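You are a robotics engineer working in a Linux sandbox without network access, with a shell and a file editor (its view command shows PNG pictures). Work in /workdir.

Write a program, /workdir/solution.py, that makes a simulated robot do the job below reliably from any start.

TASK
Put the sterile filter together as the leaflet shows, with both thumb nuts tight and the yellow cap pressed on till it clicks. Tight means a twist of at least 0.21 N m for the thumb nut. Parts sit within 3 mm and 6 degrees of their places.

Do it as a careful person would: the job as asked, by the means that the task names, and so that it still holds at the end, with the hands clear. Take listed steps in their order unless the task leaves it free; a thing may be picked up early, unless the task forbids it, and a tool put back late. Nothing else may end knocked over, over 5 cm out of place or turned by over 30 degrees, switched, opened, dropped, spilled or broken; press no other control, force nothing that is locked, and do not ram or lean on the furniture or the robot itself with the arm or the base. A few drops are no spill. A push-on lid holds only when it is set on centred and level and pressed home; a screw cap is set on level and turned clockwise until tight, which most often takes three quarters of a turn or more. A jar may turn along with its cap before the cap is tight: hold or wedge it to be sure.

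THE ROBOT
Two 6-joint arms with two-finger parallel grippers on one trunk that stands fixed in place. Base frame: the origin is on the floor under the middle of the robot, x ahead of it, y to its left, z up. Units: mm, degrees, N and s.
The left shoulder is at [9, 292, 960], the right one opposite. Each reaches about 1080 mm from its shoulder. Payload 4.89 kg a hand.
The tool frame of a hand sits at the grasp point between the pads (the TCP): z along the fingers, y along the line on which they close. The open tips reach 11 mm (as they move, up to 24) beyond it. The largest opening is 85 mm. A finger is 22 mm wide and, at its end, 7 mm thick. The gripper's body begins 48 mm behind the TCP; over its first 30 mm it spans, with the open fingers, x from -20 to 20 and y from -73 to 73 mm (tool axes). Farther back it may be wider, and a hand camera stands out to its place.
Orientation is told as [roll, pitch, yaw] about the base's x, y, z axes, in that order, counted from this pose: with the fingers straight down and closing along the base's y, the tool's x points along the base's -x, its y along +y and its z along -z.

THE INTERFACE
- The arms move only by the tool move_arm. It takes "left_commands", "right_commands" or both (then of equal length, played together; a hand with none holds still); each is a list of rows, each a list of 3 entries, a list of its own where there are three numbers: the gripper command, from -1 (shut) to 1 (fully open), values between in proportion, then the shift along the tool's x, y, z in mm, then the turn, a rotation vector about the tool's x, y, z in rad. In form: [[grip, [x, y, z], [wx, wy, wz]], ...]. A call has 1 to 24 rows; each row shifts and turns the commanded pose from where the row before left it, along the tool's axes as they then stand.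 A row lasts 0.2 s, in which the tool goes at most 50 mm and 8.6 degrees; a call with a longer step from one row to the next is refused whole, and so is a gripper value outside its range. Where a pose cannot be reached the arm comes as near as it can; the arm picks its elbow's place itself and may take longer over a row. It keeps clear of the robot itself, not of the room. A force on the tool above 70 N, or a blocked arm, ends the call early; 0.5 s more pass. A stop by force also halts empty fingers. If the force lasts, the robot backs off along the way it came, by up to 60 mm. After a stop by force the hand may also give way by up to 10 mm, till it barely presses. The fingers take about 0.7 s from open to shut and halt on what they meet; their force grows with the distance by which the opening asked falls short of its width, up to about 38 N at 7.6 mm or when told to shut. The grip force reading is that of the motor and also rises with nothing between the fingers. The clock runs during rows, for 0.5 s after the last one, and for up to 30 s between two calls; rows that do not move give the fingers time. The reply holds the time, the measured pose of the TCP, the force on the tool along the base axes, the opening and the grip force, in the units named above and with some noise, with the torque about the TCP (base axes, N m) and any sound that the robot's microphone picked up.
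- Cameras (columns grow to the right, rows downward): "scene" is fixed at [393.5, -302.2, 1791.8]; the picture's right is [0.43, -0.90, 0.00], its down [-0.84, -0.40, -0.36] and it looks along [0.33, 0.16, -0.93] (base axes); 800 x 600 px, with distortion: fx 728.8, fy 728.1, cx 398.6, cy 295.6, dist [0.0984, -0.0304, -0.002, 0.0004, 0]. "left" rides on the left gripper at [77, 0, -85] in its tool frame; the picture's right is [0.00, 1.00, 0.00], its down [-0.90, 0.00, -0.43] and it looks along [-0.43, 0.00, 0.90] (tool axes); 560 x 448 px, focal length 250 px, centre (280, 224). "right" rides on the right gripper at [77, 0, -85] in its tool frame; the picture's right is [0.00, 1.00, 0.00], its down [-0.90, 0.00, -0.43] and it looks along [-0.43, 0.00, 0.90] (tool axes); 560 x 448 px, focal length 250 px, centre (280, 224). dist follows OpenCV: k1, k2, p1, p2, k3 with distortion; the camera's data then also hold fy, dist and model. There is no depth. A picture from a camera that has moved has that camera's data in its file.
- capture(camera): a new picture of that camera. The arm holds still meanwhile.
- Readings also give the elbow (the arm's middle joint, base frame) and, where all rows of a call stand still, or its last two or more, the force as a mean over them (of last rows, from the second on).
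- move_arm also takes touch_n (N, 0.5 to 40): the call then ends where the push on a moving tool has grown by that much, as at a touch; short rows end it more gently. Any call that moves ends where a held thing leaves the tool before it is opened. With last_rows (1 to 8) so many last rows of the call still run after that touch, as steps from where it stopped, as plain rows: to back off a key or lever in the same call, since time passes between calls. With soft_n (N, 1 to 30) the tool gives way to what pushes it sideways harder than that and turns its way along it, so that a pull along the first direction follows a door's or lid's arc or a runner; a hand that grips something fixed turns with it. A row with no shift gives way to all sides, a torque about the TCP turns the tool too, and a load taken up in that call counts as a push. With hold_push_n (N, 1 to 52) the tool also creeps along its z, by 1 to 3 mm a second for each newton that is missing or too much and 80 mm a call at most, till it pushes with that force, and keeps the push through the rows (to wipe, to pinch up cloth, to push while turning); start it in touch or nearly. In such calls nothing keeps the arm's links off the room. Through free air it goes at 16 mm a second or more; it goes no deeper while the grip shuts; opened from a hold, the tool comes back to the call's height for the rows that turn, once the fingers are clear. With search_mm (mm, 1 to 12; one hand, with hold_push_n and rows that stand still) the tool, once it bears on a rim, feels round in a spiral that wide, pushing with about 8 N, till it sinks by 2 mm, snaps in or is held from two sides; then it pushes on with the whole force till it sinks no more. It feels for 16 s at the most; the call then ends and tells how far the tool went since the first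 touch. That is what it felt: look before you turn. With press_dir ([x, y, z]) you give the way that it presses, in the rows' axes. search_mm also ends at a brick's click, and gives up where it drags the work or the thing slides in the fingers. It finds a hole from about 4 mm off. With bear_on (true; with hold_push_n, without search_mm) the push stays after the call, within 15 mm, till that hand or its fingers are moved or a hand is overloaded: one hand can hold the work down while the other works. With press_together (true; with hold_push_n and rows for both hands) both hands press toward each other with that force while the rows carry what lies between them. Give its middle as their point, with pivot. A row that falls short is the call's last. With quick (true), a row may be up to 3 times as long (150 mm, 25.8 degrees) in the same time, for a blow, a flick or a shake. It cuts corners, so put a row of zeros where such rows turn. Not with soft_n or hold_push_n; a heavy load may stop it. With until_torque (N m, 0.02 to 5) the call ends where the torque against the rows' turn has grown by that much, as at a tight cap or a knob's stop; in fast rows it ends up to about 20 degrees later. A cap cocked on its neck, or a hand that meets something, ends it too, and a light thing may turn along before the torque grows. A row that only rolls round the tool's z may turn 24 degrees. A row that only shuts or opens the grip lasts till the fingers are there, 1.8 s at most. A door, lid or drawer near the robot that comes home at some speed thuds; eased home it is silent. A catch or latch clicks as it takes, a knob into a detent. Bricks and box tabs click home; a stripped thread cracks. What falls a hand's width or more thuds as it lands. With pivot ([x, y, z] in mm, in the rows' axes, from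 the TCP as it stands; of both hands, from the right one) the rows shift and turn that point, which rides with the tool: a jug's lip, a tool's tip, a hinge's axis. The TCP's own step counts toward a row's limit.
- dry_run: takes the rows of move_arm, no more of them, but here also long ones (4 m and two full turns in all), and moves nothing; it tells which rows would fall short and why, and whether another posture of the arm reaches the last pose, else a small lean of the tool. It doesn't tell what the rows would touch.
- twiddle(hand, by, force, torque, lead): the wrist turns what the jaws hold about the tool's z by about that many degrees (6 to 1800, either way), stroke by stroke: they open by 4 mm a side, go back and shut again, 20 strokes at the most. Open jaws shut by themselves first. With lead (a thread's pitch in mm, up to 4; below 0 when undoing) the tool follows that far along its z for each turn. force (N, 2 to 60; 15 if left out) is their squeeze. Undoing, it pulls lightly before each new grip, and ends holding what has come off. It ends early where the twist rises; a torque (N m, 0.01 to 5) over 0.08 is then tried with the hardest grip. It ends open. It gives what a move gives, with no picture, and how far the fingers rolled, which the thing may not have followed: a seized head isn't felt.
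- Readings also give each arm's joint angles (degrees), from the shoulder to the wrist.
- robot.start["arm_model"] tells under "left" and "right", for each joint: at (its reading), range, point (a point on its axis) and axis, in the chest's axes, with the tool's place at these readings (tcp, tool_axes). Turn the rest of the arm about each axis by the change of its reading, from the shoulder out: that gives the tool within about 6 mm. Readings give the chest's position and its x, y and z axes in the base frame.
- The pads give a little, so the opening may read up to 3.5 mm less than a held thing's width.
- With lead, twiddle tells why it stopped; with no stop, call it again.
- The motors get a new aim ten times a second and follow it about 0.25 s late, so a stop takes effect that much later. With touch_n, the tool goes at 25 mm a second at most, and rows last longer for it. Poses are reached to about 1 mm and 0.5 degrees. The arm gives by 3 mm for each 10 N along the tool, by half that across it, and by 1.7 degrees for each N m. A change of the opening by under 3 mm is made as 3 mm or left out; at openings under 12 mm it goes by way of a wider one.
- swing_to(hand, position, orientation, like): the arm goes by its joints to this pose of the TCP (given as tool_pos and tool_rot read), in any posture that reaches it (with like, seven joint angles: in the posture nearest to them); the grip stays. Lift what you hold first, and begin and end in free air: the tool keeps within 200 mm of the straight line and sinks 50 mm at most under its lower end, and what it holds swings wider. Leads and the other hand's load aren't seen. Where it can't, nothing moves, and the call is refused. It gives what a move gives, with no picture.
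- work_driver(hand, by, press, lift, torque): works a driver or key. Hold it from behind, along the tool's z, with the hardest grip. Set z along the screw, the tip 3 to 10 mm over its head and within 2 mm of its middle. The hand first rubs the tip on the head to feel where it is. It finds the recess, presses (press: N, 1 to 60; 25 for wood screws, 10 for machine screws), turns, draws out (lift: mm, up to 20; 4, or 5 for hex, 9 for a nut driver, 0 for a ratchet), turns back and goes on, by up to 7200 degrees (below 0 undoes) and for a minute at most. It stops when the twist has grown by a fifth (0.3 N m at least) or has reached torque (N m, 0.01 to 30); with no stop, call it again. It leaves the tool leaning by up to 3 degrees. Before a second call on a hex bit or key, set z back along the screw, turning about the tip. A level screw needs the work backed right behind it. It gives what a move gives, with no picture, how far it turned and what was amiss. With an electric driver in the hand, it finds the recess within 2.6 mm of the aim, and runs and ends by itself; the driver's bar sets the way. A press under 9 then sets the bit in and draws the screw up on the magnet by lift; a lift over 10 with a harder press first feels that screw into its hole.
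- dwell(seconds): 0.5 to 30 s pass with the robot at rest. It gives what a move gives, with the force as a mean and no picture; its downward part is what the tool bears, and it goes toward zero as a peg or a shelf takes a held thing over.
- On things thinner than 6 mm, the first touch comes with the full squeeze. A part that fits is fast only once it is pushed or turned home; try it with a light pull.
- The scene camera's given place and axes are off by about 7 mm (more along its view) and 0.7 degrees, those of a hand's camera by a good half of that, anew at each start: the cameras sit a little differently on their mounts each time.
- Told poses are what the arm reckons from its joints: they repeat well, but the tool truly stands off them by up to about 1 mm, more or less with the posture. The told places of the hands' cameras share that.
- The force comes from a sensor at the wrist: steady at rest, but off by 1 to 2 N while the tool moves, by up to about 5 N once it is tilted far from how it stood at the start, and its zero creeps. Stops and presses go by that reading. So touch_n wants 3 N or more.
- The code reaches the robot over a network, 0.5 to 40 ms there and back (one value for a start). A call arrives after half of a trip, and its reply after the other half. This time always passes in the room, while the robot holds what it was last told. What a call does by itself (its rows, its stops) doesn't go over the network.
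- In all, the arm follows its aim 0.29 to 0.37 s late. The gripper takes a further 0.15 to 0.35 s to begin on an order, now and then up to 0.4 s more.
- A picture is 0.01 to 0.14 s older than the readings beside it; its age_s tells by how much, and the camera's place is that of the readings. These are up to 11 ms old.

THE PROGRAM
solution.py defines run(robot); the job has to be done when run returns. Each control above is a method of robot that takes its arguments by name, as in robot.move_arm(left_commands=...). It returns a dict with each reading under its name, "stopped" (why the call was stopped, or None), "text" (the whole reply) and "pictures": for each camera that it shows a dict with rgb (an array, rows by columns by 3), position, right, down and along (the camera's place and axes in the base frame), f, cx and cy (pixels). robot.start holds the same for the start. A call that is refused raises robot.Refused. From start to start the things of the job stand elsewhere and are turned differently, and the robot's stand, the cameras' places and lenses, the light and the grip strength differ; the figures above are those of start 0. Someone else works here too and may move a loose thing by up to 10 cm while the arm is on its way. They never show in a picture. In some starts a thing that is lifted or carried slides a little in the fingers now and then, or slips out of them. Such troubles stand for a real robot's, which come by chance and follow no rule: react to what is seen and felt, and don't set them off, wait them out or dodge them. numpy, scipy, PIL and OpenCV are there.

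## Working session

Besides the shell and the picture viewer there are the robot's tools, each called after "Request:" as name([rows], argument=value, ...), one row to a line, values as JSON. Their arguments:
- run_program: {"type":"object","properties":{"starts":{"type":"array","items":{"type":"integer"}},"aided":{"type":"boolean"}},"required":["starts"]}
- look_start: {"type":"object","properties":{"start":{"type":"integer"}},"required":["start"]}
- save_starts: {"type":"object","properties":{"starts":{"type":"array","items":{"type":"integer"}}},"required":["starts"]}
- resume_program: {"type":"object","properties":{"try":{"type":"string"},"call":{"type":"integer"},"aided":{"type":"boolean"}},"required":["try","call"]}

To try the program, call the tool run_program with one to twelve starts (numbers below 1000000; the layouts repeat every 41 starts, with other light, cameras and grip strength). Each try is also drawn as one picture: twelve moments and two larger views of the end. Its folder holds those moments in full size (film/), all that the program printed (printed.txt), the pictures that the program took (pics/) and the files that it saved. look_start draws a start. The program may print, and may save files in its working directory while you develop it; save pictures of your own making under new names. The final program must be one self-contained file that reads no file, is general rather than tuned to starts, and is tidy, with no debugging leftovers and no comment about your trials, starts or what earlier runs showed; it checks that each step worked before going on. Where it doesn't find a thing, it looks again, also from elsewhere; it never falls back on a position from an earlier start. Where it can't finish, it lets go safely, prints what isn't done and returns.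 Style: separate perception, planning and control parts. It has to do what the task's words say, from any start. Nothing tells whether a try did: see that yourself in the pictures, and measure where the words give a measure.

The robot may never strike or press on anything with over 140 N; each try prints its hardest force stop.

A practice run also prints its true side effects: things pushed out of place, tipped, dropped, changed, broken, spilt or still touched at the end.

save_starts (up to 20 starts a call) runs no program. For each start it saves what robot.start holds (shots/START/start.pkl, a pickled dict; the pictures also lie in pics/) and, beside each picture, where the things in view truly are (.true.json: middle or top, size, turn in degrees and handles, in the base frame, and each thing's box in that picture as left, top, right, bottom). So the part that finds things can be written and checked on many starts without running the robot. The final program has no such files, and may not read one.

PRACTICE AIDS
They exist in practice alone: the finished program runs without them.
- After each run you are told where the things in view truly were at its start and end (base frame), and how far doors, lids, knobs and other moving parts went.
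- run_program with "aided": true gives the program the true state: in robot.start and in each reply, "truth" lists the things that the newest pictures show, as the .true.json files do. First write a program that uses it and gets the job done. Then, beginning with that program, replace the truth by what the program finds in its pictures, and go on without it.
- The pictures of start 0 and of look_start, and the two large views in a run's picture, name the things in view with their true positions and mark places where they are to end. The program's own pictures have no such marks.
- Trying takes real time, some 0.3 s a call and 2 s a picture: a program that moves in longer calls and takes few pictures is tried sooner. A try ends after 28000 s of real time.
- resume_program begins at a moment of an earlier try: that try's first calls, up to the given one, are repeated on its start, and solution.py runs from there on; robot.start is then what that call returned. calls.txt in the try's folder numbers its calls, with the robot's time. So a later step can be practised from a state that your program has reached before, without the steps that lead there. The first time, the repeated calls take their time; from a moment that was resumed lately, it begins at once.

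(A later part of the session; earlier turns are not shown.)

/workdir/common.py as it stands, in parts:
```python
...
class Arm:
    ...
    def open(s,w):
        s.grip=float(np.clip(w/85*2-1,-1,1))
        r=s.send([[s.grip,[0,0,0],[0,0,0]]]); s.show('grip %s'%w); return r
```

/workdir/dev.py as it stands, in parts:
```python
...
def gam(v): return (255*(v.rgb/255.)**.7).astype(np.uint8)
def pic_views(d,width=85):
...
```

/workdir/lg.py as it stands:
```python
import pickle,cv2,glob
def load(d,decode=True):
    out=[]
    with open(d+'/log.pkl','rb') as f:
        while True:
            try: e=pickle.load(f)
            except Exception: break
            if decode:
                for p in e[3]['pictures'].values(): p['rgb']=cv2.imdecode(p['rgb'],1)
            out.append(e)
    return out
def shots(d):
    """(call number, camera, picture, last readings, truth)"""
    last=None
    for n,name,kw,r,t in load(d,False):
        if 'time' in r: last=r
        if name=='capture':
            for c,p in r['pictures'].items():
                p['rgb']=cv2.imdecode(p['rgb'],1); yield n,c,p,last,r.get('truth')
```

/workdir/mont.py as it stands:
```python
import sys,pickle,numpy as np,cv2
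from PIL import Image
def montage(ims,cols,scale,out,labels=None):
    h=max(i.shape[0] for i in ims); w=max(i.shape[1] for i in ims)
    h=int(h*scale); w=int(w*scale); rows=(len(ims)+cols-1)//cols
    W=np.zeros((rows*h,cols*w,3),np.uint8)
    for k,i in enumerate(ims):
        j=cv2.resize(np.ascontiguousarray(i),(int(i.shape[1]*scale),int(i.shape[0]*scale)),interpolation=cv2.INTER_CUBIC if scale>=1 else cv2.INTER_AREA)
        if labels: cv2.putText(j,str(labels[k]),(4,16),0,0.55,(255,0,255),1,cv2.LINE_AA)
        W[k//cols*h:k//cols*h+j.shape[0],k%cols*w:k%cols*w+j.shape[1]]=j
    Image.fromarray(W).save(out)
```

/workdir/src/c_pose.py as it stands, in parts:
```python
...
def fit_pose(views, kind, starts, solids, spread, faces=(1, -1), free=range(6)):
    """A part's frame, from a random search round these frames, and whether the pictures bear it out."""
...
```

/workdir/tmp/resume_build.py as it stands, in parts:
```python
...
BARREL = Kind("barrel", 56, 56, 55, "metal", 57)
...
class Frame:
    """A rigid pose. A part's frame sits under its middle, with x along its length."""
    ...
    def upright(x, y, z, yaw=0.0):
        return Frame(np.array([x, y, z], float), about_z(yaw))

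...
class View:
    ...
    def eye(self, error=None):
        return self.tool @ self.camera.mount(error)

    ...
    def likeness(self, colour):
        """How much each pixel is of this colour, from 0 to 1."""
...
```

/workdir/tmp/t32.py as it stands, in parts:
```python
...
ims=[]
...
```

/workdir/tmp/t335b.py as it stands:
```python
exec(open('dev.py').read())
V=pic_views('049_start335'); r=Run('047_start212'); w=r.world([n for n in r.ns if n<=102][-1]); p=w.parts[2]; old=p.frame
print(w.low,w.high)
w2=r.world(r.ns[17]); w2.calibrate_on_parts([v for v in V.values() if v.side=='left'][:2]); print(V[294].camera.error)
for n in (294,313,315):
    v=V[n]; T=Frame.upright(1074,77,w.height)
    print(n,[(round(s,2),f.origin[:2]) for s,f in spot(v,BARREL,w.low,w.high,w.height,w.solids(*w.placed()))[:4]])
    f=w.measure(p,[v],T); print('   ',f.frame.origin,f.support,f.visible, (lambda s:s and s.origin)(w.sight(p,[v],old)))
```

View /workdir/runs/049_start329/film.png

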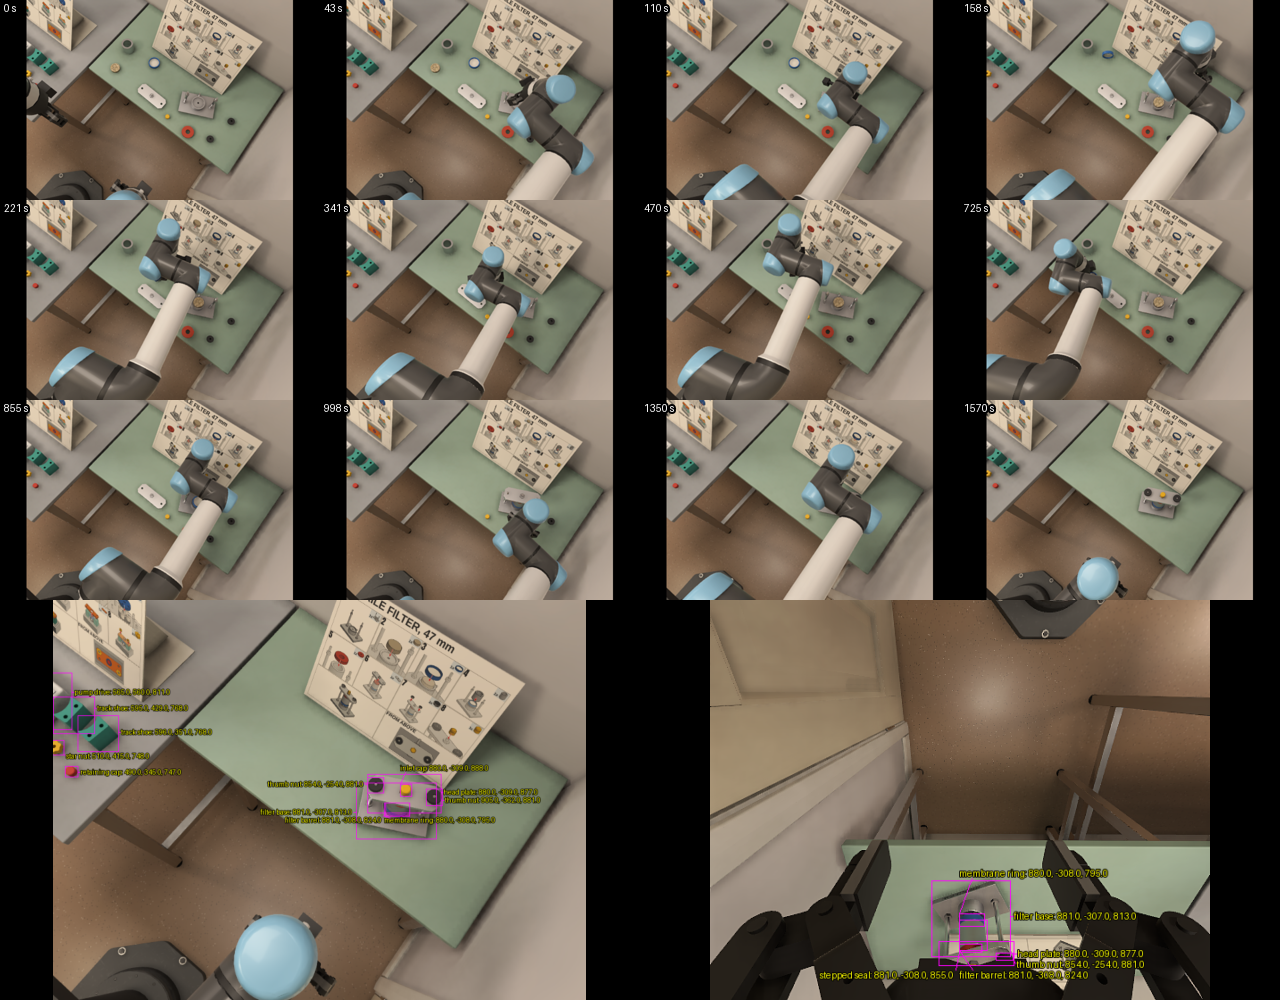

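```bash
cd /workdir; export OMP_NUM_THREADS=1 OPENBLAS_NUM_THREADS=1; cat >> tmp/t335b.py <<'P'
    for xy in ((1076,79),(734,8),(742,-68),(856,-181),(1120,150),(900,100)):
        fit_pose([v],BARREL,[Frame.upright(*xy,w.height)]*8,[],3.0,faces=(1,),free=(0,1))
P
python3 tmp/t335b.py
cat > tmp/t329.py <<'P'
exec(open('dev.py').read())
from PIL import Image
V=pic_views('049_start329'); ims=[]
for n,v in V.items():
    if 70<n<480:
        b=cv2.GaussianBlur(v.likeness('blue'),(0,0),25); y,x=np.unravel_index(b.argmax(),b.shape)
        im=cv2.getRectSubPix(gam(v),(170,170),(float(x),float(y))); im=cv2.resize(im,(120,120)); cv2.putText(im,str(n),(2,12),0,.4,(255,0,0),1); ims.append(im)
        yaw,pitch,_=Rotation.from_matrix(v.tool.axes*(-1,1,-1)).as_euler('ZYX',degrees=True)
        e=v.eye(); d=e.axes@np.array([(x-280)/250,(y-224)/250,1]); P=e.origin+d*(755-e.origin[2])/d[2]
        print(n,v.side[0],int(yaw),int(pitch),P[:2].round().astype(int).tolist(),end=' | ')
ims+=[ims[0]*0]*(-len(ims)%14)
Image.fromarray(np.vstack([np.hstack(ims[i:i+14]) for i in range(0,len(ims),14)])).save('tmp/m329.png')
P
python3 tmp/t329.py
```

```text
[ 664. -580.] [1144.  232.]
[ 5.41 -1.58  0.33  0.04 -0.27  0.62]
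294 []
    [1075.     77.17  740.59] 0.21875 1.0 None
pose barrel 1 [1075.21   77.83  768.09] [0. 0. 1.] 0.61 1.00 True
pose barrel 1 [734.     8.   768.09] [0. 0. 1.] 0.00 0.00 False
pose barrel 1 [742.   -68.   768.09] [0. 0. 1.] 0.00 0.00 False
pose barrel 1 [ 856.   -181.    768.09] [0. 0. 1.] 0.00 0.00 False
pose barrel 1 [1128.    175.69  768.09] [0. 0. 1.] 0.12 0.40 False
pose barrel 1 [872.74  94.27 768.09] [0. 0. 1.] 0.00 0.00 False
313 [(np.float32(0.6), array([1076.,   78.])), (np.float32(0.52), array([734.,   8.])), (np.float32(0.5), array([742., -68.]))]
    [1075.96   78.18  740.59] 0.28125 1.0 None
pose barrel 1 [1075.24   78.22  768.09] [0. 0. 1.] 0.47 0.98 True
pose barrel 1 [729.46  15.3  768.09] [0. 0. 1.] 0.31 0.70 False
pose barrel 1 [739.66 -76.46 768.09] [0. 0. 1.] 0.25 0.74 False
pose barrel 1 [ 854.14 -187.48  768.09] [0. 0. 1.] 0.48 0.48 True
pose barrel 1 [1119.39  137.96  768.09] [0. 0. 1.] 0.12 1.00 False
pose barrel 1 [895.55 104.53 768.09] [0. 0. 1.] 0.04 0.00 False
315 [(np.float32(0.68), array([1074.,   78.]))]
    [1075.54   77.96  740.59] 0.46875 1.0 None
pose barrel 1 [1073.91   78.26  768.09] [0. 0. 1.] 0.55 0.97 True
pose barrel 1 [734.     8.   768.09] [0. 0. 1.] 0.00 0.00 False
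pose barrel 1 [742.   -68.   768.09] [0. 0. 1.] 0.00 0.00 False
pose barrel 1 [ 854.42 -181.15  768.09] [0. 0. 1.] 0.00 0.00 False
pose barrel 1 [1126.22  155.01  768.09] [0. 0. 1.] 0.11 1.00 False
pose barrel 1 [907.17  98.42 768.09] [0. 0. 1.] 0.04 0.00 False
76 r -89 0 [646, -152] | 78 r -90 0 [644, -229] | 83 r 0 -12 [908, -14] | 95 r 59 -12 [948, 36] | 97 r 59 -11 [601, 382] | 98 r 59 -11 [601, 382] | 101 r 59 0 [942, 44] | 103 r 0 -8 [944, 51] | 105 r 0 -8 [944, 41] | 108 r -25 -19 [1378, -90] | 110 r 69 -9 [585, 396] | 113 r -89 0 [1341, -441] | 115 r 0 0 [949, 42] | 118 r 19 -14 [954, 43] | 121 r 50 -15 [945, 44] | 137 r -139 0 [875, -94] | 139 r -70 0 [882, -95] | 141 r 0 0 [885, -78] | 143 r 69 0 [877, -66] | 146 r 119 0 [870, -72] | 162 r -140 0 [850, -168] | 164 r -70 0 [866, -165] | 167 r 0 0 [873, -157] | 170 r 70 0 [859, -153] | 172 r 119 0 [848, -155] | 190 r -139 0 [859, -165] | 192 r -70 0 [874, -167] | 194 r 0 0 [873, -156] | 197 r 69 0 [860, -145] | 200 r 119 0 [851, -146] | 220 r -139 0 [944, -182] | 222 r -50 0 [956, -187] | 224 r 0 0 [953, -177] | 227 r 69 0 [939, -167] | 229 r 139 0 [937, -177] | 244 r -140 0 [895, -83] | 247 r -50 0 [903, -80] | 249 r 0 0 [907, -69] | 251 r 69 0 [899, -64] | 253 r 139 0 [892, -80] | 267 r -139 0 [896, -87] | 270 r -49 0 [907, -93] | 272 r 0 0 [904, -82] | 274 r 69 0 [891, -72] | 276 r 140 0 [889, -83] | 297 r -139 0 [939, -168] | 299 r -50 0 [949, -172] | 301 r 0 0 [947, -163] | 303 r 69 0 [934, -153] | 305 r 139 0 [931, -163] | 325 r -139 0 [747, -294] | 328 r -69 0 [756, -294] | 330 r 0 0 [758, -277] | 332 r 69 0 [750, -266] | 334 r 120 0 [743, -271] | 348 r -139 0 [756, -287] | 351 r -70 0 [772, -289] | 353 r 0 0 [770, -277] | 355 r 69 0 [757, -267] | 357 r 119 0 [748, -268] | 373 r -160 0 [770, -243] | 377 r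 -69 0 [763, -238] | 379 r 0 0 [757, -241] | 381 r 69 0 [755, -250] | 384 r 139 0 [761, -250] | 400 r -140 0 [812, 25] | 402 r -69 0 [797, 33] | 404 r 0 0 [786, 23] | 406 r 70 0 [792, 8] | 408 r 140 0 [809, 9] | 410 r 104 -12 [596, 375] | 412 r 104 -11 [605, 347] | 413 r 104 -11 [606, 347] | 415 r 104 0 [802, -1] | 416 r 104 0 [801, -1] | 418 r 104 -11 [608, 344] | 421 r 30 0 [783, 13] | 427 r 30 0 [774, 8] | 430 r -15 0 [922, -218] | 433 r -15 0 [891, -306] | 443 r -15 0 [891, -308] | 445 r -45 0 [882, -304] | 450 l 14 -9 [1044, -87] | 462 r 0 0 [1057, -67] | 470 r 0 0 [708, -76] | 474 r -14 0 [884, -312] | 477 r -15 0 [875, -304] | 
```

View /workdir/tmp/m329.png

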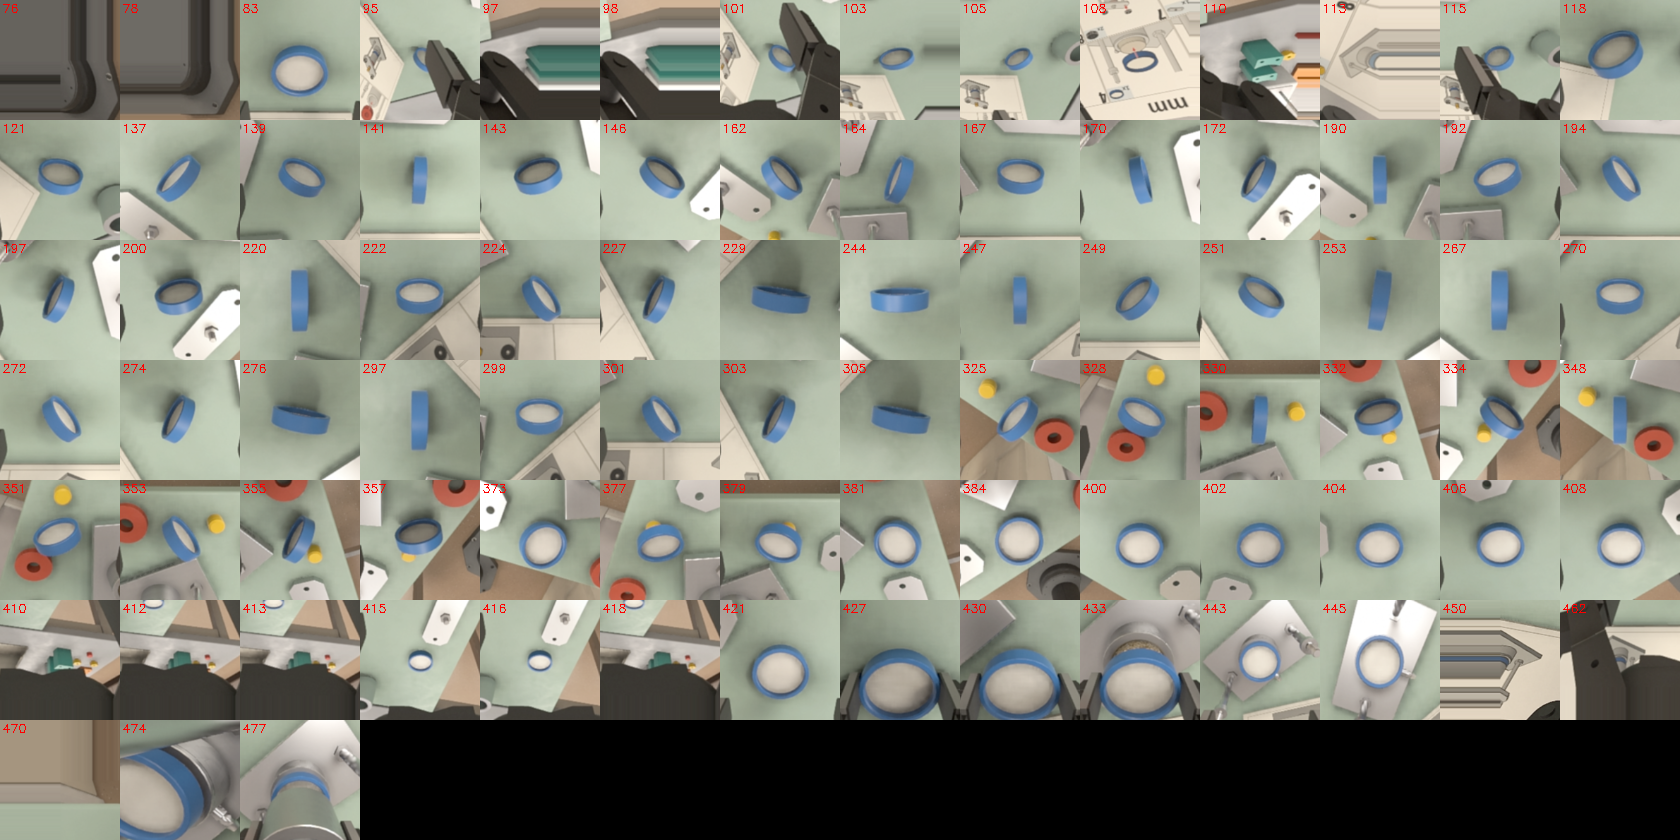

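```bash
cd /workdir; ls; wc -l src/*; grep -n "def route" -A60 src/e_plan.py
```

```text
__pycache__
bak
build.sh
cal0.py
cal1.py
common.py
dev.py
dims.py
dl.sh
drops.py
e1.py
e2.py
e3.py
e4.py
e5.py
e6.py
ed.py
final.sh
inhand.py
lg.py
mkresume.py
mont.py
ortho.py
pics
pp.sh
recorder.py
runs
sab1.py
sab2.py
sab3.py
sh.py
shots
solution.py
src
start0
summ.py
tl.py
tmp
tr.py
   142 src/a_head.py
   153 src/b_view.py
   233 src/c_find.py
   135 src/c_pose.py
   195 src/d_world.py
   548 src/e_plan.py
   129 src/f_control.py
   518 src/g_job.py
  2053 total
142:    def route(self, side, start, goal, body):
143-        """The aims of a short way to the goal that keeps as clear of things as it can."""
144-        stops = []
145-        for end, other in ((start, goal), (goal, start)):
146-            middle = np.r_[(end[:2] + other[:2]) / 2, end[2:]]
147-            heights = {max(end[2], self.floor + height) for height in (0, 140, 215, 260, 330)}
148-            inward = shifted(end, (0, 80, 0) * MIRROR[side])
149-            for place, z, back, turn in itertools.product((end, middle, inward), heights, (0, 70, 170), (end, other)):
150-                stops.append(shifted(np.r_[place[:2], z, turn[3:]], back * toward_shoulder(side, place)))
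151-        for margin in (TRAVEL_MARGIN, 6.0, 1.0):
152-            way = self._search(side, start, goal, body, stops, margin)
153-            if way:
154-                return way
155-        raise Trouble(f"the {side} hand finds no free way")
156-
157-    def low_route(self, side, start, goal, body):
158-        """A way for a load that leads close over the table and round things rather than over them, or None."""
159-        sideways = np.cross(UP, (goal - start)[:3] + 1e-3)
160-        sideways /= np.linalg.norm(sideways)
161-        choices = itertools.product((0, 0.33, 0.67, 1), (-120, -60, 0, 60, 120), (0, 20, 50, 80), (start, goal))
162-        stops = np.array([shifted(np.r_[(start + share * (goal - start))[:3], turn[3:]], aside * sideways + rise * UP)
163-                          for share, aside, rise, turn in choices])
164-        well_on_table = np.array([self.low + EDGE_MARGIN, self.high - EDGE_MARGIN, start[:2], goal[:2]])
165-        stops[:, :2] = np.clip(stops[:, :2], well_on_table.min(axis=0), well_on_table.max(axis=0))
166-        return self._search(side, start, goal, body, stops, CARRY_MARGIN, climb_cost=3)
167-
168-    def _search(self, side, start, goal, body, stops, margin, climb_cost=0):
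169-        """A lazy best-first search for a way by any of these stops. Near tight ends less room will do."""
170-        ends = np.clip(self.clearance(side, [start, goal], body) - 1, -30, margin)
171-
172-        def is_free(a, b):
173-            aims = along([a, b])
174-            away = [np.linalg.norm(aims[:, :3] - end[:3], axis=1) for end in (start, goal)]
175-            needed = np.minimum(*(end + 0.12 * np.maximum(far - 25, 0) for end, far in zip(ends, away)))
176-            enough = self.clearance(side, aims, body) >= np.minimum(needed, margin)
177-            return (enough | (effort(aims, start) < 12)).all()
178-
179-        stops = np.unique(np.round([*stops, backed_off(start), backed_off(goal)], 3), axis=0)
180-        nodes = np.array([start, goal, *stops[self.clearance(side, stops, body) > ends.min()]])
181-        queue, reached = [(0.0, 0.0, (0,))], set()
182-        while queue:
183-            _, cost, path = heapq.heappop(queue)
184-            last = path[-1]
185-            if last in reached or (last and not is_free(nodes[path[-2]], nodes[last])):
186-                continue
187-            if last == 1:
188-                return [nodes[i] for i in path[1:]]
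189-            reached.add(last)
190-            onward = cost + effort(nodes[last], nodes) + climb_cost * abs(nodes[:, 2] - nodes[last, 2]) + 60
191-            hopes = onward + 1.3 * effort(nodes, goal)
192-            for i in set(range(len(nodes))) - reached:
193-                heapq.heappush(queue, (hopes[i], onward[i], path + (i,)))
194-        return None
195-
196-
197-@dataclass(frozen=True)
198-class Hold:
199-    """Where the fingers take a part."""
200-    width: float
201-    height: float       # over the part's underside, of the point of the pads that lies PAD_DEPTH from their tips
202-    any_yaw: bool = True
```

```bash
cd /workdir; cat src/d_world.py; cat tmp/t335b.py; cat tmp/t331.py
```

```text
LEAST_SCORE = {BASE: 0.6, PLATE: 0.72, RING: 0.45}


@dataclass(eq=False)
class Part:
    kind: Kind
    frame: Frame = None     # None while it is in a hand or its place is unknown
    offset: float = 0.0     # of its seat along the base
    fitted: bool = False
    tumbled: bool = False   # it may lie any way up, or on other things

    def features(self):
        """The convex solids that stand out above the main body, in the part's frame."""
        if self.kind is PLATE:
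            return [post(11, 10, NIPPLE_HEIGHT)]
        if self.kind is BASE:
            nozzle = box_corners((-5, 5), (-54, 54), (22, 34))
            studs = [post(COLLAR_RADIUS, 14, STUD_HEIGHT, x) for x in (-STUD_OFFSET, STUD_OFFSET)]
            return studs + [nozzle, post(CUP_RADIUS, 14, CUP_HEIGHT)]
        return []

    def shape(self):
        return [prism(polygon(self.kind), 0, self.kind.height)] + self.features()


class World:
    """What is known of the table and the things on it."""

    def __init__(self):
        self.height = BENCH_HEIGHT
        self.low = self.high = self.leaflet = None
        self.vain_grips = []    # rows of (a part's x, y, z, the hand's yaw and pitch), since a grip last worked
        self.vain_places = []   # where the part in work was put down and did not come to stand upright
        self.base = Part(BASE)
        self.parts = [Part(kind) for kind in ORDER]
        self.plate = self.parts[ORDER.index(PLATE)]
        for nut, side in zip((part for part in self.parts if part.kind is NUT), (-1, 1)):
            nut.offset = side * STUD_OFFSET

    def placed(self):
        return [part for part in [self.base] + self.parts if part.frame is not None]

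    def loose(self):
        return [part for part in self.parts if part.frame is not None and not part.fitted]

    def solids(self, *without):
        """The things on the table as convex solids."""
        solids = [part.frame.outer(solid) for part in self.placed() if part not in without for solid in part.shape()]
        return solids + ([] if self.leaflet is None else [leaflet_corners(self.leaflet)])

    def round_the_cup(self):
        return [self.base.frame.outer(solid) for solid in self.base.features()[:-1]]

    def to_open_edges(self, points):
        """How far points lie from the two edges of the table that no wall guards."""
        return np.stack([points[..., 0] - self.low[0], self.high[1] - points[..., 1]], axis=-1)

    def seat(self, part):
        return self.base.frame @ Frame.upright(part.offset, 0, part.kind.seat)

    def map_table(self, views):
        self.low, self.high, self.leaflet = find_table(views, self.height)

    def measure(self, part, views, frame, reach=6.0):
        """The fit of a part that stands on the table near this frame."""
        hidden = self.solids(part) + [frame.outer(solid) for solid in part.features()]
        return fit_outline(views, part.kind, frame, hidden, reach=reach)

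    def sight(self, part, views, near=None, within=140.0):
        """The frame of a part that stands on the table in any of these views, or None."""
        low, high = self.low - 2, self.high + 2
        if near is not None:
            low, high = np.maximum(low, near.origin[:2] - within), np.minimum(high, near.origin[:2] + within)
        leaflet = self.solids(*self.placed())
        others = [other for other in self.placed() if other is not part and not other.fitted]
        best = (0.0, None)
        for view in views if (low < high).all() else []:
            for score, frame in spot(view, part.kind, low, high, self.height, leaflet)[:4]:
                taken = any(depth_outside(other.kind, other.frame.inner(frame.origin)) < 5 for other in others)
                if taken or score < LEAST_SCORE.get(part.kind, 0.6):
                    continue
                fit = self.measure(part, [view], frame)
                merit = score + fit.support * fit.visible + 0.3 * min(view.scale(frame.origin), 1.0)
                if near is not None:
                    merit -= np.linalg.norm(frame.origin[:2] - near.origin[:2]) / 300
                if fit.support > 0.55 and fit.visible > 0.4 and merit > best[0]:
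                    best = (merit, fit.frame)
        return best[1]

    def seek(self, part, views):
        """Points at which a tumbled part may lie, on the table or on the filter, likeliest first."""
        grid = plan_grid(self.low, self.high, 4).reshape(-1, 2)
        on_table = np.c_[grid, np.full(len(grid), self.height)]
        on_base = on_table[depth_outside(BASE, self.base.frame.inner(on_table)) < 10]
        middle = part.kind.height / 2 * UP
        places = np.concatenate([(on_table if z < 25 else on_base) + middle + z * UP for z in range(1, 160, 6)])
        unlike = [other for other in self.placed() if other is part or other.kind.colour != part.kind.colour]
        backdrop = [box_corners(*np.c_[self.low + 8, self.high - 8], [self.height]),
                    self.base.frame.outer(prism(polygon(BASE), 0, STUD_HEIGHT))]
        blobs = colour_blobs(views, part.kind, places, backdrop, self.solids(*unlike))
        standing = self.sight(part, views)
        return ([standing.outer(middle)] if standing else []) + blobs + [self.seat(part).outer(middle)]

    def has_room_for(self, part, frame):
        """Whether a part could be at this frame: over the table, and not inside another thing but at its seat."""
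        middle = part.kind.height / 2 * UP
        free = all(height_over(bounding_planes(solid), frame.outer(middle)) > -2 for solid in self.solids(part))
        at_seat = np.linalg.norm(frame.outer(middle) - self.seat(part).outer(middle)) < 25
        return lowest_point(part.kind, frame) > self.height - 6 and (free or at_seat)

    def note_pose(self, part, frame):
        """Takes in where a part was seen: on its seat, upright on the table, or neither."""
        kind, seat = part.kind, self.seat(part)
        top = seat.inner(frame.outer(kind.height * UP)) - kind.height * UP
        cocked = np.hypot(*frame.axes[2, :2] * (kind.length, kind.width)) / 2
        level = frame.axes[2, 2] > np.cos(np.radians(14)) and cocked < 5
        turned = 0 if kind.is_round else wrapped(frame.yaw - seat.yaw, 180)
        travel = SEAT_TRAVEL.get(kind, 0)
        over_table = lowest_point(kind, frame) - self.height
        part.fitted = level and np.hypot(*top[:2]) < 2.8 and -4.5 < top[2] < travel + 4.5 and abs(turned) < 4
        part.tumbled = not part.fitted and not (level and over_table < 3)
        dbg("noted", kind.name, top, "%.1f %.1f" % (cocked, over_table), part.fitted, part.tumbled)
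        if part.fitted:
            part.frame = seat @ Frame(np.clip(top[2], 0, travel) * UP)
        elif part.tumbled:
            part.frame = Frame(frame.origin - over_table * (over_table < 3) * UP, frame.axes)
        else:
            part.frame = Frame.upright(*frame.outer(kind.height * UP)[:2], self.height, frame.yaw)

    def calibrate_on_base(self, views):
        """Calibrates the views' camera and measures the table's height. False if the views disagree."""
        base, sightings = self.base, []
        drain = base.frame.outer([0, 0, DRAIN_HEIGHT])
        for view in views:
            frame = base.frame if view.camera.calibrated else self.sight(base, [view], base.frame)
            pixel = frame and find_drain(view, frame, [frame.outer(stud) for stud in base.features()[:2]])
            if pixel is not None:
                sightings.append((view, drain, pixel))
        if len(sightings) < 6:
            return False
        shift, misses = calibrate(views[0].camera, sightings, points_known=False)
        dbg("calib", len(views), misses, drain + shift, views[0].camera.error)
        if (misses < 0.6).sum() < max(6, len(misses) - 2):
            return False
        self.height += shift[2]
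        base.frame = self.measure(base, views, Frame(base.frame.origin + shift, base.frame.axes)).frame
        return True

    def calibrate_on_parts(self, views):
        """Calibrates the views' camera on things that the other camera has measured."""
        sightings = []
        for view, part in itertools.product(views, self.placed()):
            seen, top = self.sight(part, [view], part.frame, within=28), part.kind.height * UP
            if seen is not None:
                sightings.append((view, part.frame.origin + top, view.project(seen.origin + top)))
        calibrate(views[0].camera, sightings, points_known=True)

    def track(self, view, *without):
        """Follows the loose parts that this view shows well; those that are gone stay unknown till they are seen."""
        for part in (part for part in self.parts if not part.fitted and part not in without):
            if part.frame is None:
                part.frame = None if part.tumbled else self.sight(part, [view])
            elif view.scale(part.frame.origin) > 0.7:
                fit = self.measure(part, [view], part.frame)
                if fit.visible > 0.85 and fit.support < 0.55:
                    part.frame = self.sight(part, [view], part.frame) or (part.frame if fit.support > 0.25 else None)

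    def measure_filter(self, views, hidden=()):
        base = self.base
        hidden = [*hidden, *self.solids(base), *map(base.frame.outer, base.features())]
        return fit_outline(views, BASE, base.frame, hidden, stiffness=0.5)

    def filter_has_moved(self, view, load_corners):
        fit = self.measure_filter([view], [load_corners])
        dbg("moved?", "%.1f %.2f %.2f" % (displacement(BASE, self.base.frame, fit.frame), fit.support, fit.visible))
        return fit.visible > 0.2 and (fit.support < 0.6 or displacement(BASE, self.base.frame, fit.frame) > 3)

    def follow_filter(self, views):
        """Corrects the filter's place. False if it is not about where it was."""
        fit = self.measure_filter(views)
        dbg("filter", fit.frame.origin[:2], "%.2f %.2f %.2f" % (fit.frame.yaw, fit.support, fit.visible), fit.doubt)
        may_be_covered = self.plate.frame is None and displacement(BASE, self.base.frame, fit.frame) < 3
        there = fit.support > (0.3 if may_be_covered else 0.7) and fit.doubt.max() < 0.7
        if there:
            self.move_filter(fit.frame)
        return there

    def move_filter(self, frame):
        before = self.base.frame
        self.base.frame = Frame.upright(*frame.origin, before.yaw + wrapped(frame.yaw - before.yaw, 180))
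        for part in self.parts:
            if part.fitted:
                part.frame = self.base.frame @ before.inverse() @ part.frame
exec(open('dev.py').read())
V=pic_views('049_start335'); r=Run('047_start212'); w=r.world([n for n in r.ns if n<=102][-1]); p=w.parts[2]; old=p.frame
print(w.low,w.high)
w2=r.world(r.ns[17]); w2.calibrate_on_parts([v for v in V.values() if v.side=='left'][:2]); print(V[294].camera.error)
for n in (294,313,315):
    v=V[n]; T=Frame.upright(1074,77,w.height)
    print(n,[(round(s,2),f.origin[:2]) for s,f in spot(v,BARREL,w.low,w.high,w.height,w.solids(*w.placed()))[:4]])
    f=w.measure(p,[v],T); print('   ',f.frame.origin,f.support,f.visible, (lambda s:s and s.origin)(w.sight(p,[v],old)))
    for xy in ((1076,79),(734,8),(742,-68),(856,-181),(1120,150),(900,100)):
        fit_pose([v],BARREL,[Frame.upright(*xy,w.height)]*8,[],3.0,faces=(1,),free=(0,1))
exec(open('dev.py').read())
import time
r=Run('047_start3'); 
for dy in (-4,0,4):
  for ly in (-4,0,4):
    w=r.world(r.ns[-1]); w.low=w.low+(0,dy); w.leaflet.origin=w.leaflet.origin+(0,ly,0)
    p=w.parts[6]; p.fitted=False; p.frame=Frame.upright(971,-455.5,w.height); c=w.parts[7]; c.fitted=False; c.frame=Frame.upright(852,-229,w.height)
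    g=plan_fetch(Space(w,p),p.kind,p.frame); held=tool_frame(g.aim).inverse()@p.frame; p.frame=None; sp=Space(w)
    body=np.r_[hand_balls(29),part_balls(NUT,held)]; a=plan_lift(sp,'right',g.aim,body); there=plan_set_down(w,p,g,held,0)
    out=[]
    for e in (0,-.6,.6):
        a2=shifted(a,(0,e,0)); t=time.time()
        way=sp.low_route('right',a2,shifted(there.aim,18*UP),body)
        try: out.append(('low' if way else 'gen',np.array(way or sp.route('right',a2,shifted(there.aim,18*UP),body)).round().astype(int).tolist()))
        except Trouble: out.append('FAIL')
    print(w.low,w.leaflet.origin[:2],g.aim,g.before[:3],why(sp,'right',a,body)[1][:2]); print('    ',out)
```

```bash
cd /workdir; cat src/a_head.py src/c_pose.py
```

```text
"""Puts the sterile filter together.

Perception turns hand-camera pictures into poses, planning finds grasps and
collision-free ways, control moves the arms, and the job strings the steps together.
Units are mm, degrees, N and N m; heights of the filter count from the table top.
"""
import heapq
import itertools
from contextlib import suppress
from dataclasses import dataclass, field, replace
from functools import partial

import cv2
import numpy as np
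from scipy import ndimage
from scipy.optimize import least_squares
from scipy.spatial import ConvexHull
from scipy.spatial.transform import Rotation


# ======================================================================================
# Dimensions
# ======================================================================================

@dataclass(frozen=True)
class Kind:
    """The shape and look of a part, and where it is seated."""
    name: str
    width: float        # across the fingers; the diameter of a round part
    length: float
    height: float       # of the main body
    colour: str
    seat: float         # height of its underside in the finished filter

    @property
    def is_round(self):
        return self.length == self.width


BASE = Kind("base", 100, 160, 14, "metal", 0)
DISC = Kind("support disc", 46, 46, 14, "beige", 40)
RING = Kind("membrane ring", 56, 56, 14, "blue", 48)
BARREL = Kind("barrel", 56, 56, 55, "metal", 57)
SEAL = Kind("seal", 54, 54, 14, "red", 109)
PLATE = Kind("head plate", 56, 148, 10, "metal", 123)
NUT = Kind("thumb nut", 30, 30, 16, "black", 133)
CAP = Kind("cap", 20, 20, 18, "yellow", 139)
ORDER = (DISC, RING, BARREL, SEAL, PLATE, NUT, NUT, CAP)
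REVERSIBLE = (DISC, RING)
# How far a part goes over or into its mate before it rests, and how far it is then screwed or pressed on.
LEAD_IN = {DISC: 3, RING: 6, BARREL: 5, SEAL: 3, PLATE: 24, NUT: 7, CAP: 10}
SEAT_TRAVEL = {NUT: 7, CAP: 2}

CUP_RADIUS, CUP_HEIGHT = 31.0, 43.0
DRAIN_RADIUS, DRAIN_HEIGHT = 3.5, 40.0
STUD_OFFSET, STUD_HEIGHT, COLLAR_RADIUS = 60.0, 147.0, 8.0
PLATE_CHAMFER, NIPPLE_HEIGHT = 12.0, 28.0
THREAD_PITCH, THREAD_START = 1.25, 140.0
LEAFLET_WIDTH, LEAFLET_DEPTH, LEAFLET_HEIGHT, LEAFLET_LEAN = 420.0, 193.0, 265.0, 135.0
BENCH_HEIGHT = 740.0    # the standard height; the true one is measured with the camera

CAMERA_PLACE = np.array([77.0, 0.0, -83.6])
CAMERA_AXES = np.array([[0, -0.90259, -0.4305], [1, 0, 0], [0, -0.4305, 0.90259]])
UP = np.array([0.0, 0.0, 1.0])


class Trouble(Exception):
    """A step did not work, but may if it is tried again."""


class Hopeless(Exception):
    """The job cannot be finished."""


def about_z(degrees):
    c, s = np.cos(np.radians(degrees)), np.sin(np.radians(degrees))
    return np.array([[c, -s, 0], [s, c, 0], [0, 0, 1]])


def wrapped(degrees, period=360):
    return (degrees + period / 2) % period - period / 2


def fingertip_reach(opening):
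    """How far the fingertips stand out beyond the TCP at this opening."""
    return np.sqrt(57.15 ** 2 - (opening / 2 - 5) ** 2) - 32.85


def box_corners(xs, ys, zs):
    return np.array(list(itertools.product(xs, ys, zs)), float)


def circle(radius, height, count=48):
    angles = np.arange(count) * 2 * np.pi / count
    return np.c_[radius * np.cos(angles), radius * np.sin(angles), np.full(count, height)]


def bounding_planes(corners):
    """The planes that touch a convex solid on its faces and along its sharp edges."""
    hull = ConvexHull(corners)
    faces = hull.equations[:, :3]
    edges = (faces[:, None] + faces[hull.neighbors]).reshape(-1, 3)
    lengths = np.linalg.norm(edges, axis=1, keepdims=True)
    normals = np.unique(np.r_[faces, (edges / lengths)[lengths[:, 0] < 1.9]].round(4) + 0.0, axis=0)
    return np.c_[normals, -(corners @ normals.T).max(axis=0)]


def height_over(planes, points):
    """How far points lie outside a convex solid, given by its bounding planes."""
    return (points @ planes[:, :3].T + planes[:, 3]).max(axis=-1)


@dataclass
class Frame:
    """A rigid pose. A part's frame sits under its middle, with x along its length."""
    origin: np.ndarray
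    axes: np.ndarray = field(default_factory=lambda: np.eye(3))

    @staticmethod
    def upright(x, y, z, yaw=0.0):
        return Frame(np.array([x, y, z], float), about_z(yaw))

    @property
    def yaw(self):
        return np.degrees(np.arctan2(self.axes[1, 0], self.axes[0, 0]))

    def outer(self, points):
        return np.asarray(points, float) @ self.axes.T + self.origin

    def inner(self, points):
        return (np.asarray(points, float) - self.origin) @ self.axes

    def inverse(self):
        return Frame(-self.origin @ self.axes, self.axes.T)

    def __matmul__(self, other):
        return Frame(self.outer(other.origin), self.axes @ other.axes)

    def nudged(self, step):
        """Shifted by step[:3] and turned by step[3:], both in its own axes."""
        turn = Rotation.from_rotvec(np.radians(step[3:])).as_matrix()
        return self @ Frame(np.asarray(step[:3], float), turn)


# The edges that run round a part, as (radius, height, which way the face looks). The first two
# bound its body. Holes have a negative radius, and an outline that is not round has none.
CIRCLES = {DISC: [(22.7, 13.7, 1), (22.7, 0.3, -1)],
           RING: [(27.7, 13.7, 1), (27.7, 0.3, -1), (-23.5, 11.5, 1), (-23.5, 2.5, -1)],
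           BARREL: [(27.8, 54.5, 1), (27.8, 5, -1), (23, 0, -1), (-19.7, 54, 1), (-19, 0, -1)],
           SEAL: [(26.6, 13, 1), (26.6, 3, -1), (18.5, 0, -1), (-9.5, 13.5, 1), (-9.5, 0, -1)],
           PLATE: [(None, 10, 1), (None, 0, -1), (10.2, 17, 1), (4.8, 27.3, 1)],
           NUT: [(14.9, 15.2, 1), (14.9, 6.2, -1), (7.5, 0, -1), (-3.6, 14.5, 1), (-4.2, 0.5, -1)],
           CAP: [(9.6, 16.3, 1), (9.6, 0.5, -1), (7.5, 18, 1), (-5.3, 0.8, -1)]}


def edge_model(kind, faces=(1, -1)):
    """Points on the edges of these faces, the face's and the side's normals, and how far from behind they show."""
    rows = []
    for index, (radius, height, face) in enumerate(CIRCLES[kind]):
        points, ways = (circle(abs(radius), 0, 28), circle(np.sign(radius), 0, 28)) if radius else perimeter(kind)
        overhang = 0 if not kind.is_round else 2 if index < 2 else 0.5 * (radius > 0)
        rows += [(point + height * UP, face * UP, way, overhang) for point, way in zip(points, ways) if face in faces]
    return tuple(map(np.array, zip(*rows)))


def in_front(solids, eye, point):
    """Those of the convex solids that may hide a thing at this point from the eye."""
    both = np.c_[np.r_[eye, 1], np.r_[point, 1]]
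    heights = [bounding_planes(solid) @ both for solid in solids]
    return [solid for solid, over in zip(solids, heights) if over.min(axis=1).max() < 0 < over[:, 1].max()]


def agreement(view, layers, model, middles, axes, slack):
    """For each pose of an edge model: how many points show, lie along edges, and have the right colour."""
    points, face, side, overhang = model
    probes = np.concatenate([points, points + 0.2 * np.cross(face, side), points - 1.2 * (face + side)])
    at, beside, inside = np.split(view.project(probes @ axes.transpose(0, 2, 1) + middles[:, None]), 3, axis=1)
    blur = slack * min(view.scale(middles[0]), 3) / 2
    layers = cv2.GaussianBlur(layers, (0, 0), blur)
    cosine, sine, _, clear = cv2.split(look_up(layers, at))
    sight = (view.eye().origin - middles)[:, None] @ axes - points
    on_face, on_side = ((sight * normal).sum(axis=2) / np.linalg.norm(sight, axis=2) for normal in (face, side))
    shows = ramp(np.maximum(on_face, np.minimum(on_side, on_face + overhang)), 0, 0.2) * ramp(clear, 0.6, 1)
    angle = 2 * np.arctan2(*(beside - at).transpose(2, 0, 1))
    edge = (cosine * np.cos(angle) - sine * np.sin(angle)) * np.hypot(1, blur)
    colour = ramp(look_up(layers, inside)[..., 2], 0, 0.5)
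    return np.sum([shows, shows * edge, shows * colour], axis=2)


def fit_pose(views, kind, starts, solids, spread, faces=(1, -1), free=range(6)):
    """A part's frame, from a random search round these frames, and whether the pictures bear it out."""
    middle, brood = kind.height / 2 * UP, 40
    points, *normals = edge_model(kind, faces)
    middles, axes = np.array([start.outer(middle) for start in starts]), np.array([start.axes for start in starts])
    layers = [np.dstack([view.edges(kind is DISC), view.likeness(kind.colour),
                         view.clear(in_front(solids, view.eye().origin, middles[0]))]) for view in views]
    colour_weight = 0.1 if kind.colour == "metal" else 0.7
    faintest_edge = 0.12 if kind is PLATE else 0.25
    random = np.random.default_rng(0)
    for step in np.geomspace(spread, 0.15, 24):
        moves = random.normal(0, step, (len(middles), brood, 6)) * np.linspace(0, 1, brood)[:, None] ** 0.5
        moves *= np.isin(range(6), free)
        turns = Rotation.from_rotvec(moves[..., 3:].reshape(-1, 3) * 2 / (kind.width, kind.length, kind.length))
        middles = np.repeat(middles, brood, axis=0) + moves[..., :3].reshape(-1, 3)
        axes = np.repeat(axes, brood, axis=0) @ turns.as_matrix()
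        shown, on_edge, in_colour = sum(agreement(view, layer, (points - middle, *normals), middles, axes, step)
                                        for view, layer in zip(views, layers))
        scores = (on_edge - faintest_edge * shown - colour_weight * (shown - in_colour)).reshape(-1, brood)
        kept = np.argsort(-scores.max(axis=1))[:max(8, int(0.9 * len(scores)))]
        best = brood * kept + scores.argmax(axis=1)[kept]
        middles, axes = middles[best], axes[best]
    edge_share, colour_share = np.array([on_edge, in_colour])[:, best[0]] / max(shown[best[0]], 15 * len(views))
    if kind.colour == "metal":
        borne_out = edge_share > (0.48 if len(views) > 2 else faintest_edge + 0.12)
    else:
        borne_out = edge_share > 0.23 and colour_share > 0.6
    dbg("pose", kind.name, len(views), middles[0], axes[0][:, 2], "%.2f %.2f" % (edge_share, colour_share), borne_out)
    return Frame(middles[0] - axes[0] @ middle, axes[0]), borne_out


def measure_held(view, kind, held):
    """The frame, in the tool's, of an upright hand's load that may have slid down; and whether it is borne out."""
    slides = np.linspace(0, min(kind.height, 21), 8)
    starts = [view.tool @ Frame(held.origin + slide * UP, held.axes) for slide in slides]
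    frame, borne_out = fit_pose([view], kind, starts, [], 1.5, free=(2,) if kind.is_round else range(6))
    if kind.colour != "metal":
        frame = fit_outline([view], kind, frame, free=(2,), reach=8).frame
    dbg("held", kind.name, (view.tool.inverse() @ frame).origin - held.origin, borne_out)
    return view.tool.inverse() @ frame, borne_out


def turned_over(kind, frame):
    """The frame of a part whose body fills the same room the other way up."""
    (_, top, _), (_, bottom, _) = CIRCLES[kind][:2]
    return frame @ Frame((top + bottom) * UP, np.diag([1.0, -1, -1]))


def every_way_up(kind, middle):
    """Frames of a part with its middle at this point, in all the attitudes in which it may rest."""
    if kind.is_round:
        turns = [(0, 0), (0, 180), *itertools.product(range(0, 360, 45), (45, 90, 135))]
    else:
        turns = [*itertools.product(range(0, 180, 10), (0, 180)), *itertools.product(range(0, 360, 30), (90,))]
    return [Frame(middle - axes[:, 2] * kind.height / 2, axes)
            for axes in Rotation.from_euler("ZY", turns, degrees=True).as_matrix()]


def find_pose(views, kind, middle, solids):
    """The frame of a part that lies any way up with its middle near this point, or None."""
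    for guess in (middle, *(middle + circle(0.55 * kind.width, 0, 6))):
        frame, _ = fit_pose(views, kind, every_way_up(kind, guess), solids, kind.length / 8)
        rivals = [frame, turned_over(kind, frame)] * 4 + every_way_up(kind, frame.outer(kind.height / 2 * UP))
        frame, borne_out = fit_pose(views, kind, rivals, solids, 2.0)
        if borne_out:
            return turned_over(kind, frame) if kind in REVERSIBLE and frame.axes[2, 2] < 0 else frame
    return None


def colour_blobs(views, kind, places, backdrop, hidden):
    """Those of the places at which several views show a patch of a part's colour and size, best first."""
    votes, counts = np.zeros((2, len(places)))
    for view in views:
        clear = view.clear(hidden)
        likeness = view.likeness(kind.colour) * clear * (1 - view.clear(backdrop))
        size = kind.width * view.focal / (view.eye().origin[2] - places[:, 2].min())
        if kind is RING:
            likeness = cv2.morphologyEx(likeness, cv2.MORPH_CLOSE, np.ones((int(size) | 1,) * 2))
        patch = cv2.GaussianBlur(likeness, (0, 0), size / 5) - cv2.GaussianBlur(likeness, (0, 0), size)
        pixels = view.project(places)
        votes += np.maximum(sample(patch, pixels), 0)
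        counts += sample(cv2.GaussianBlur(clear, (0, 0), size / 3), pixels)
    scores, blobs = votes / (counts + 1), []
    while len(blobs) < 3 and scores.max() > 0.2:
        blobs.append(places[scores.argmax()])
        dbg("blob", kind.name, blobs[-1], "%.2f" % scores.max())
        scores[np.linalg.norm(places - blobs[-1], axis=1) < kind.width + 15] = 0
    return blobs
```

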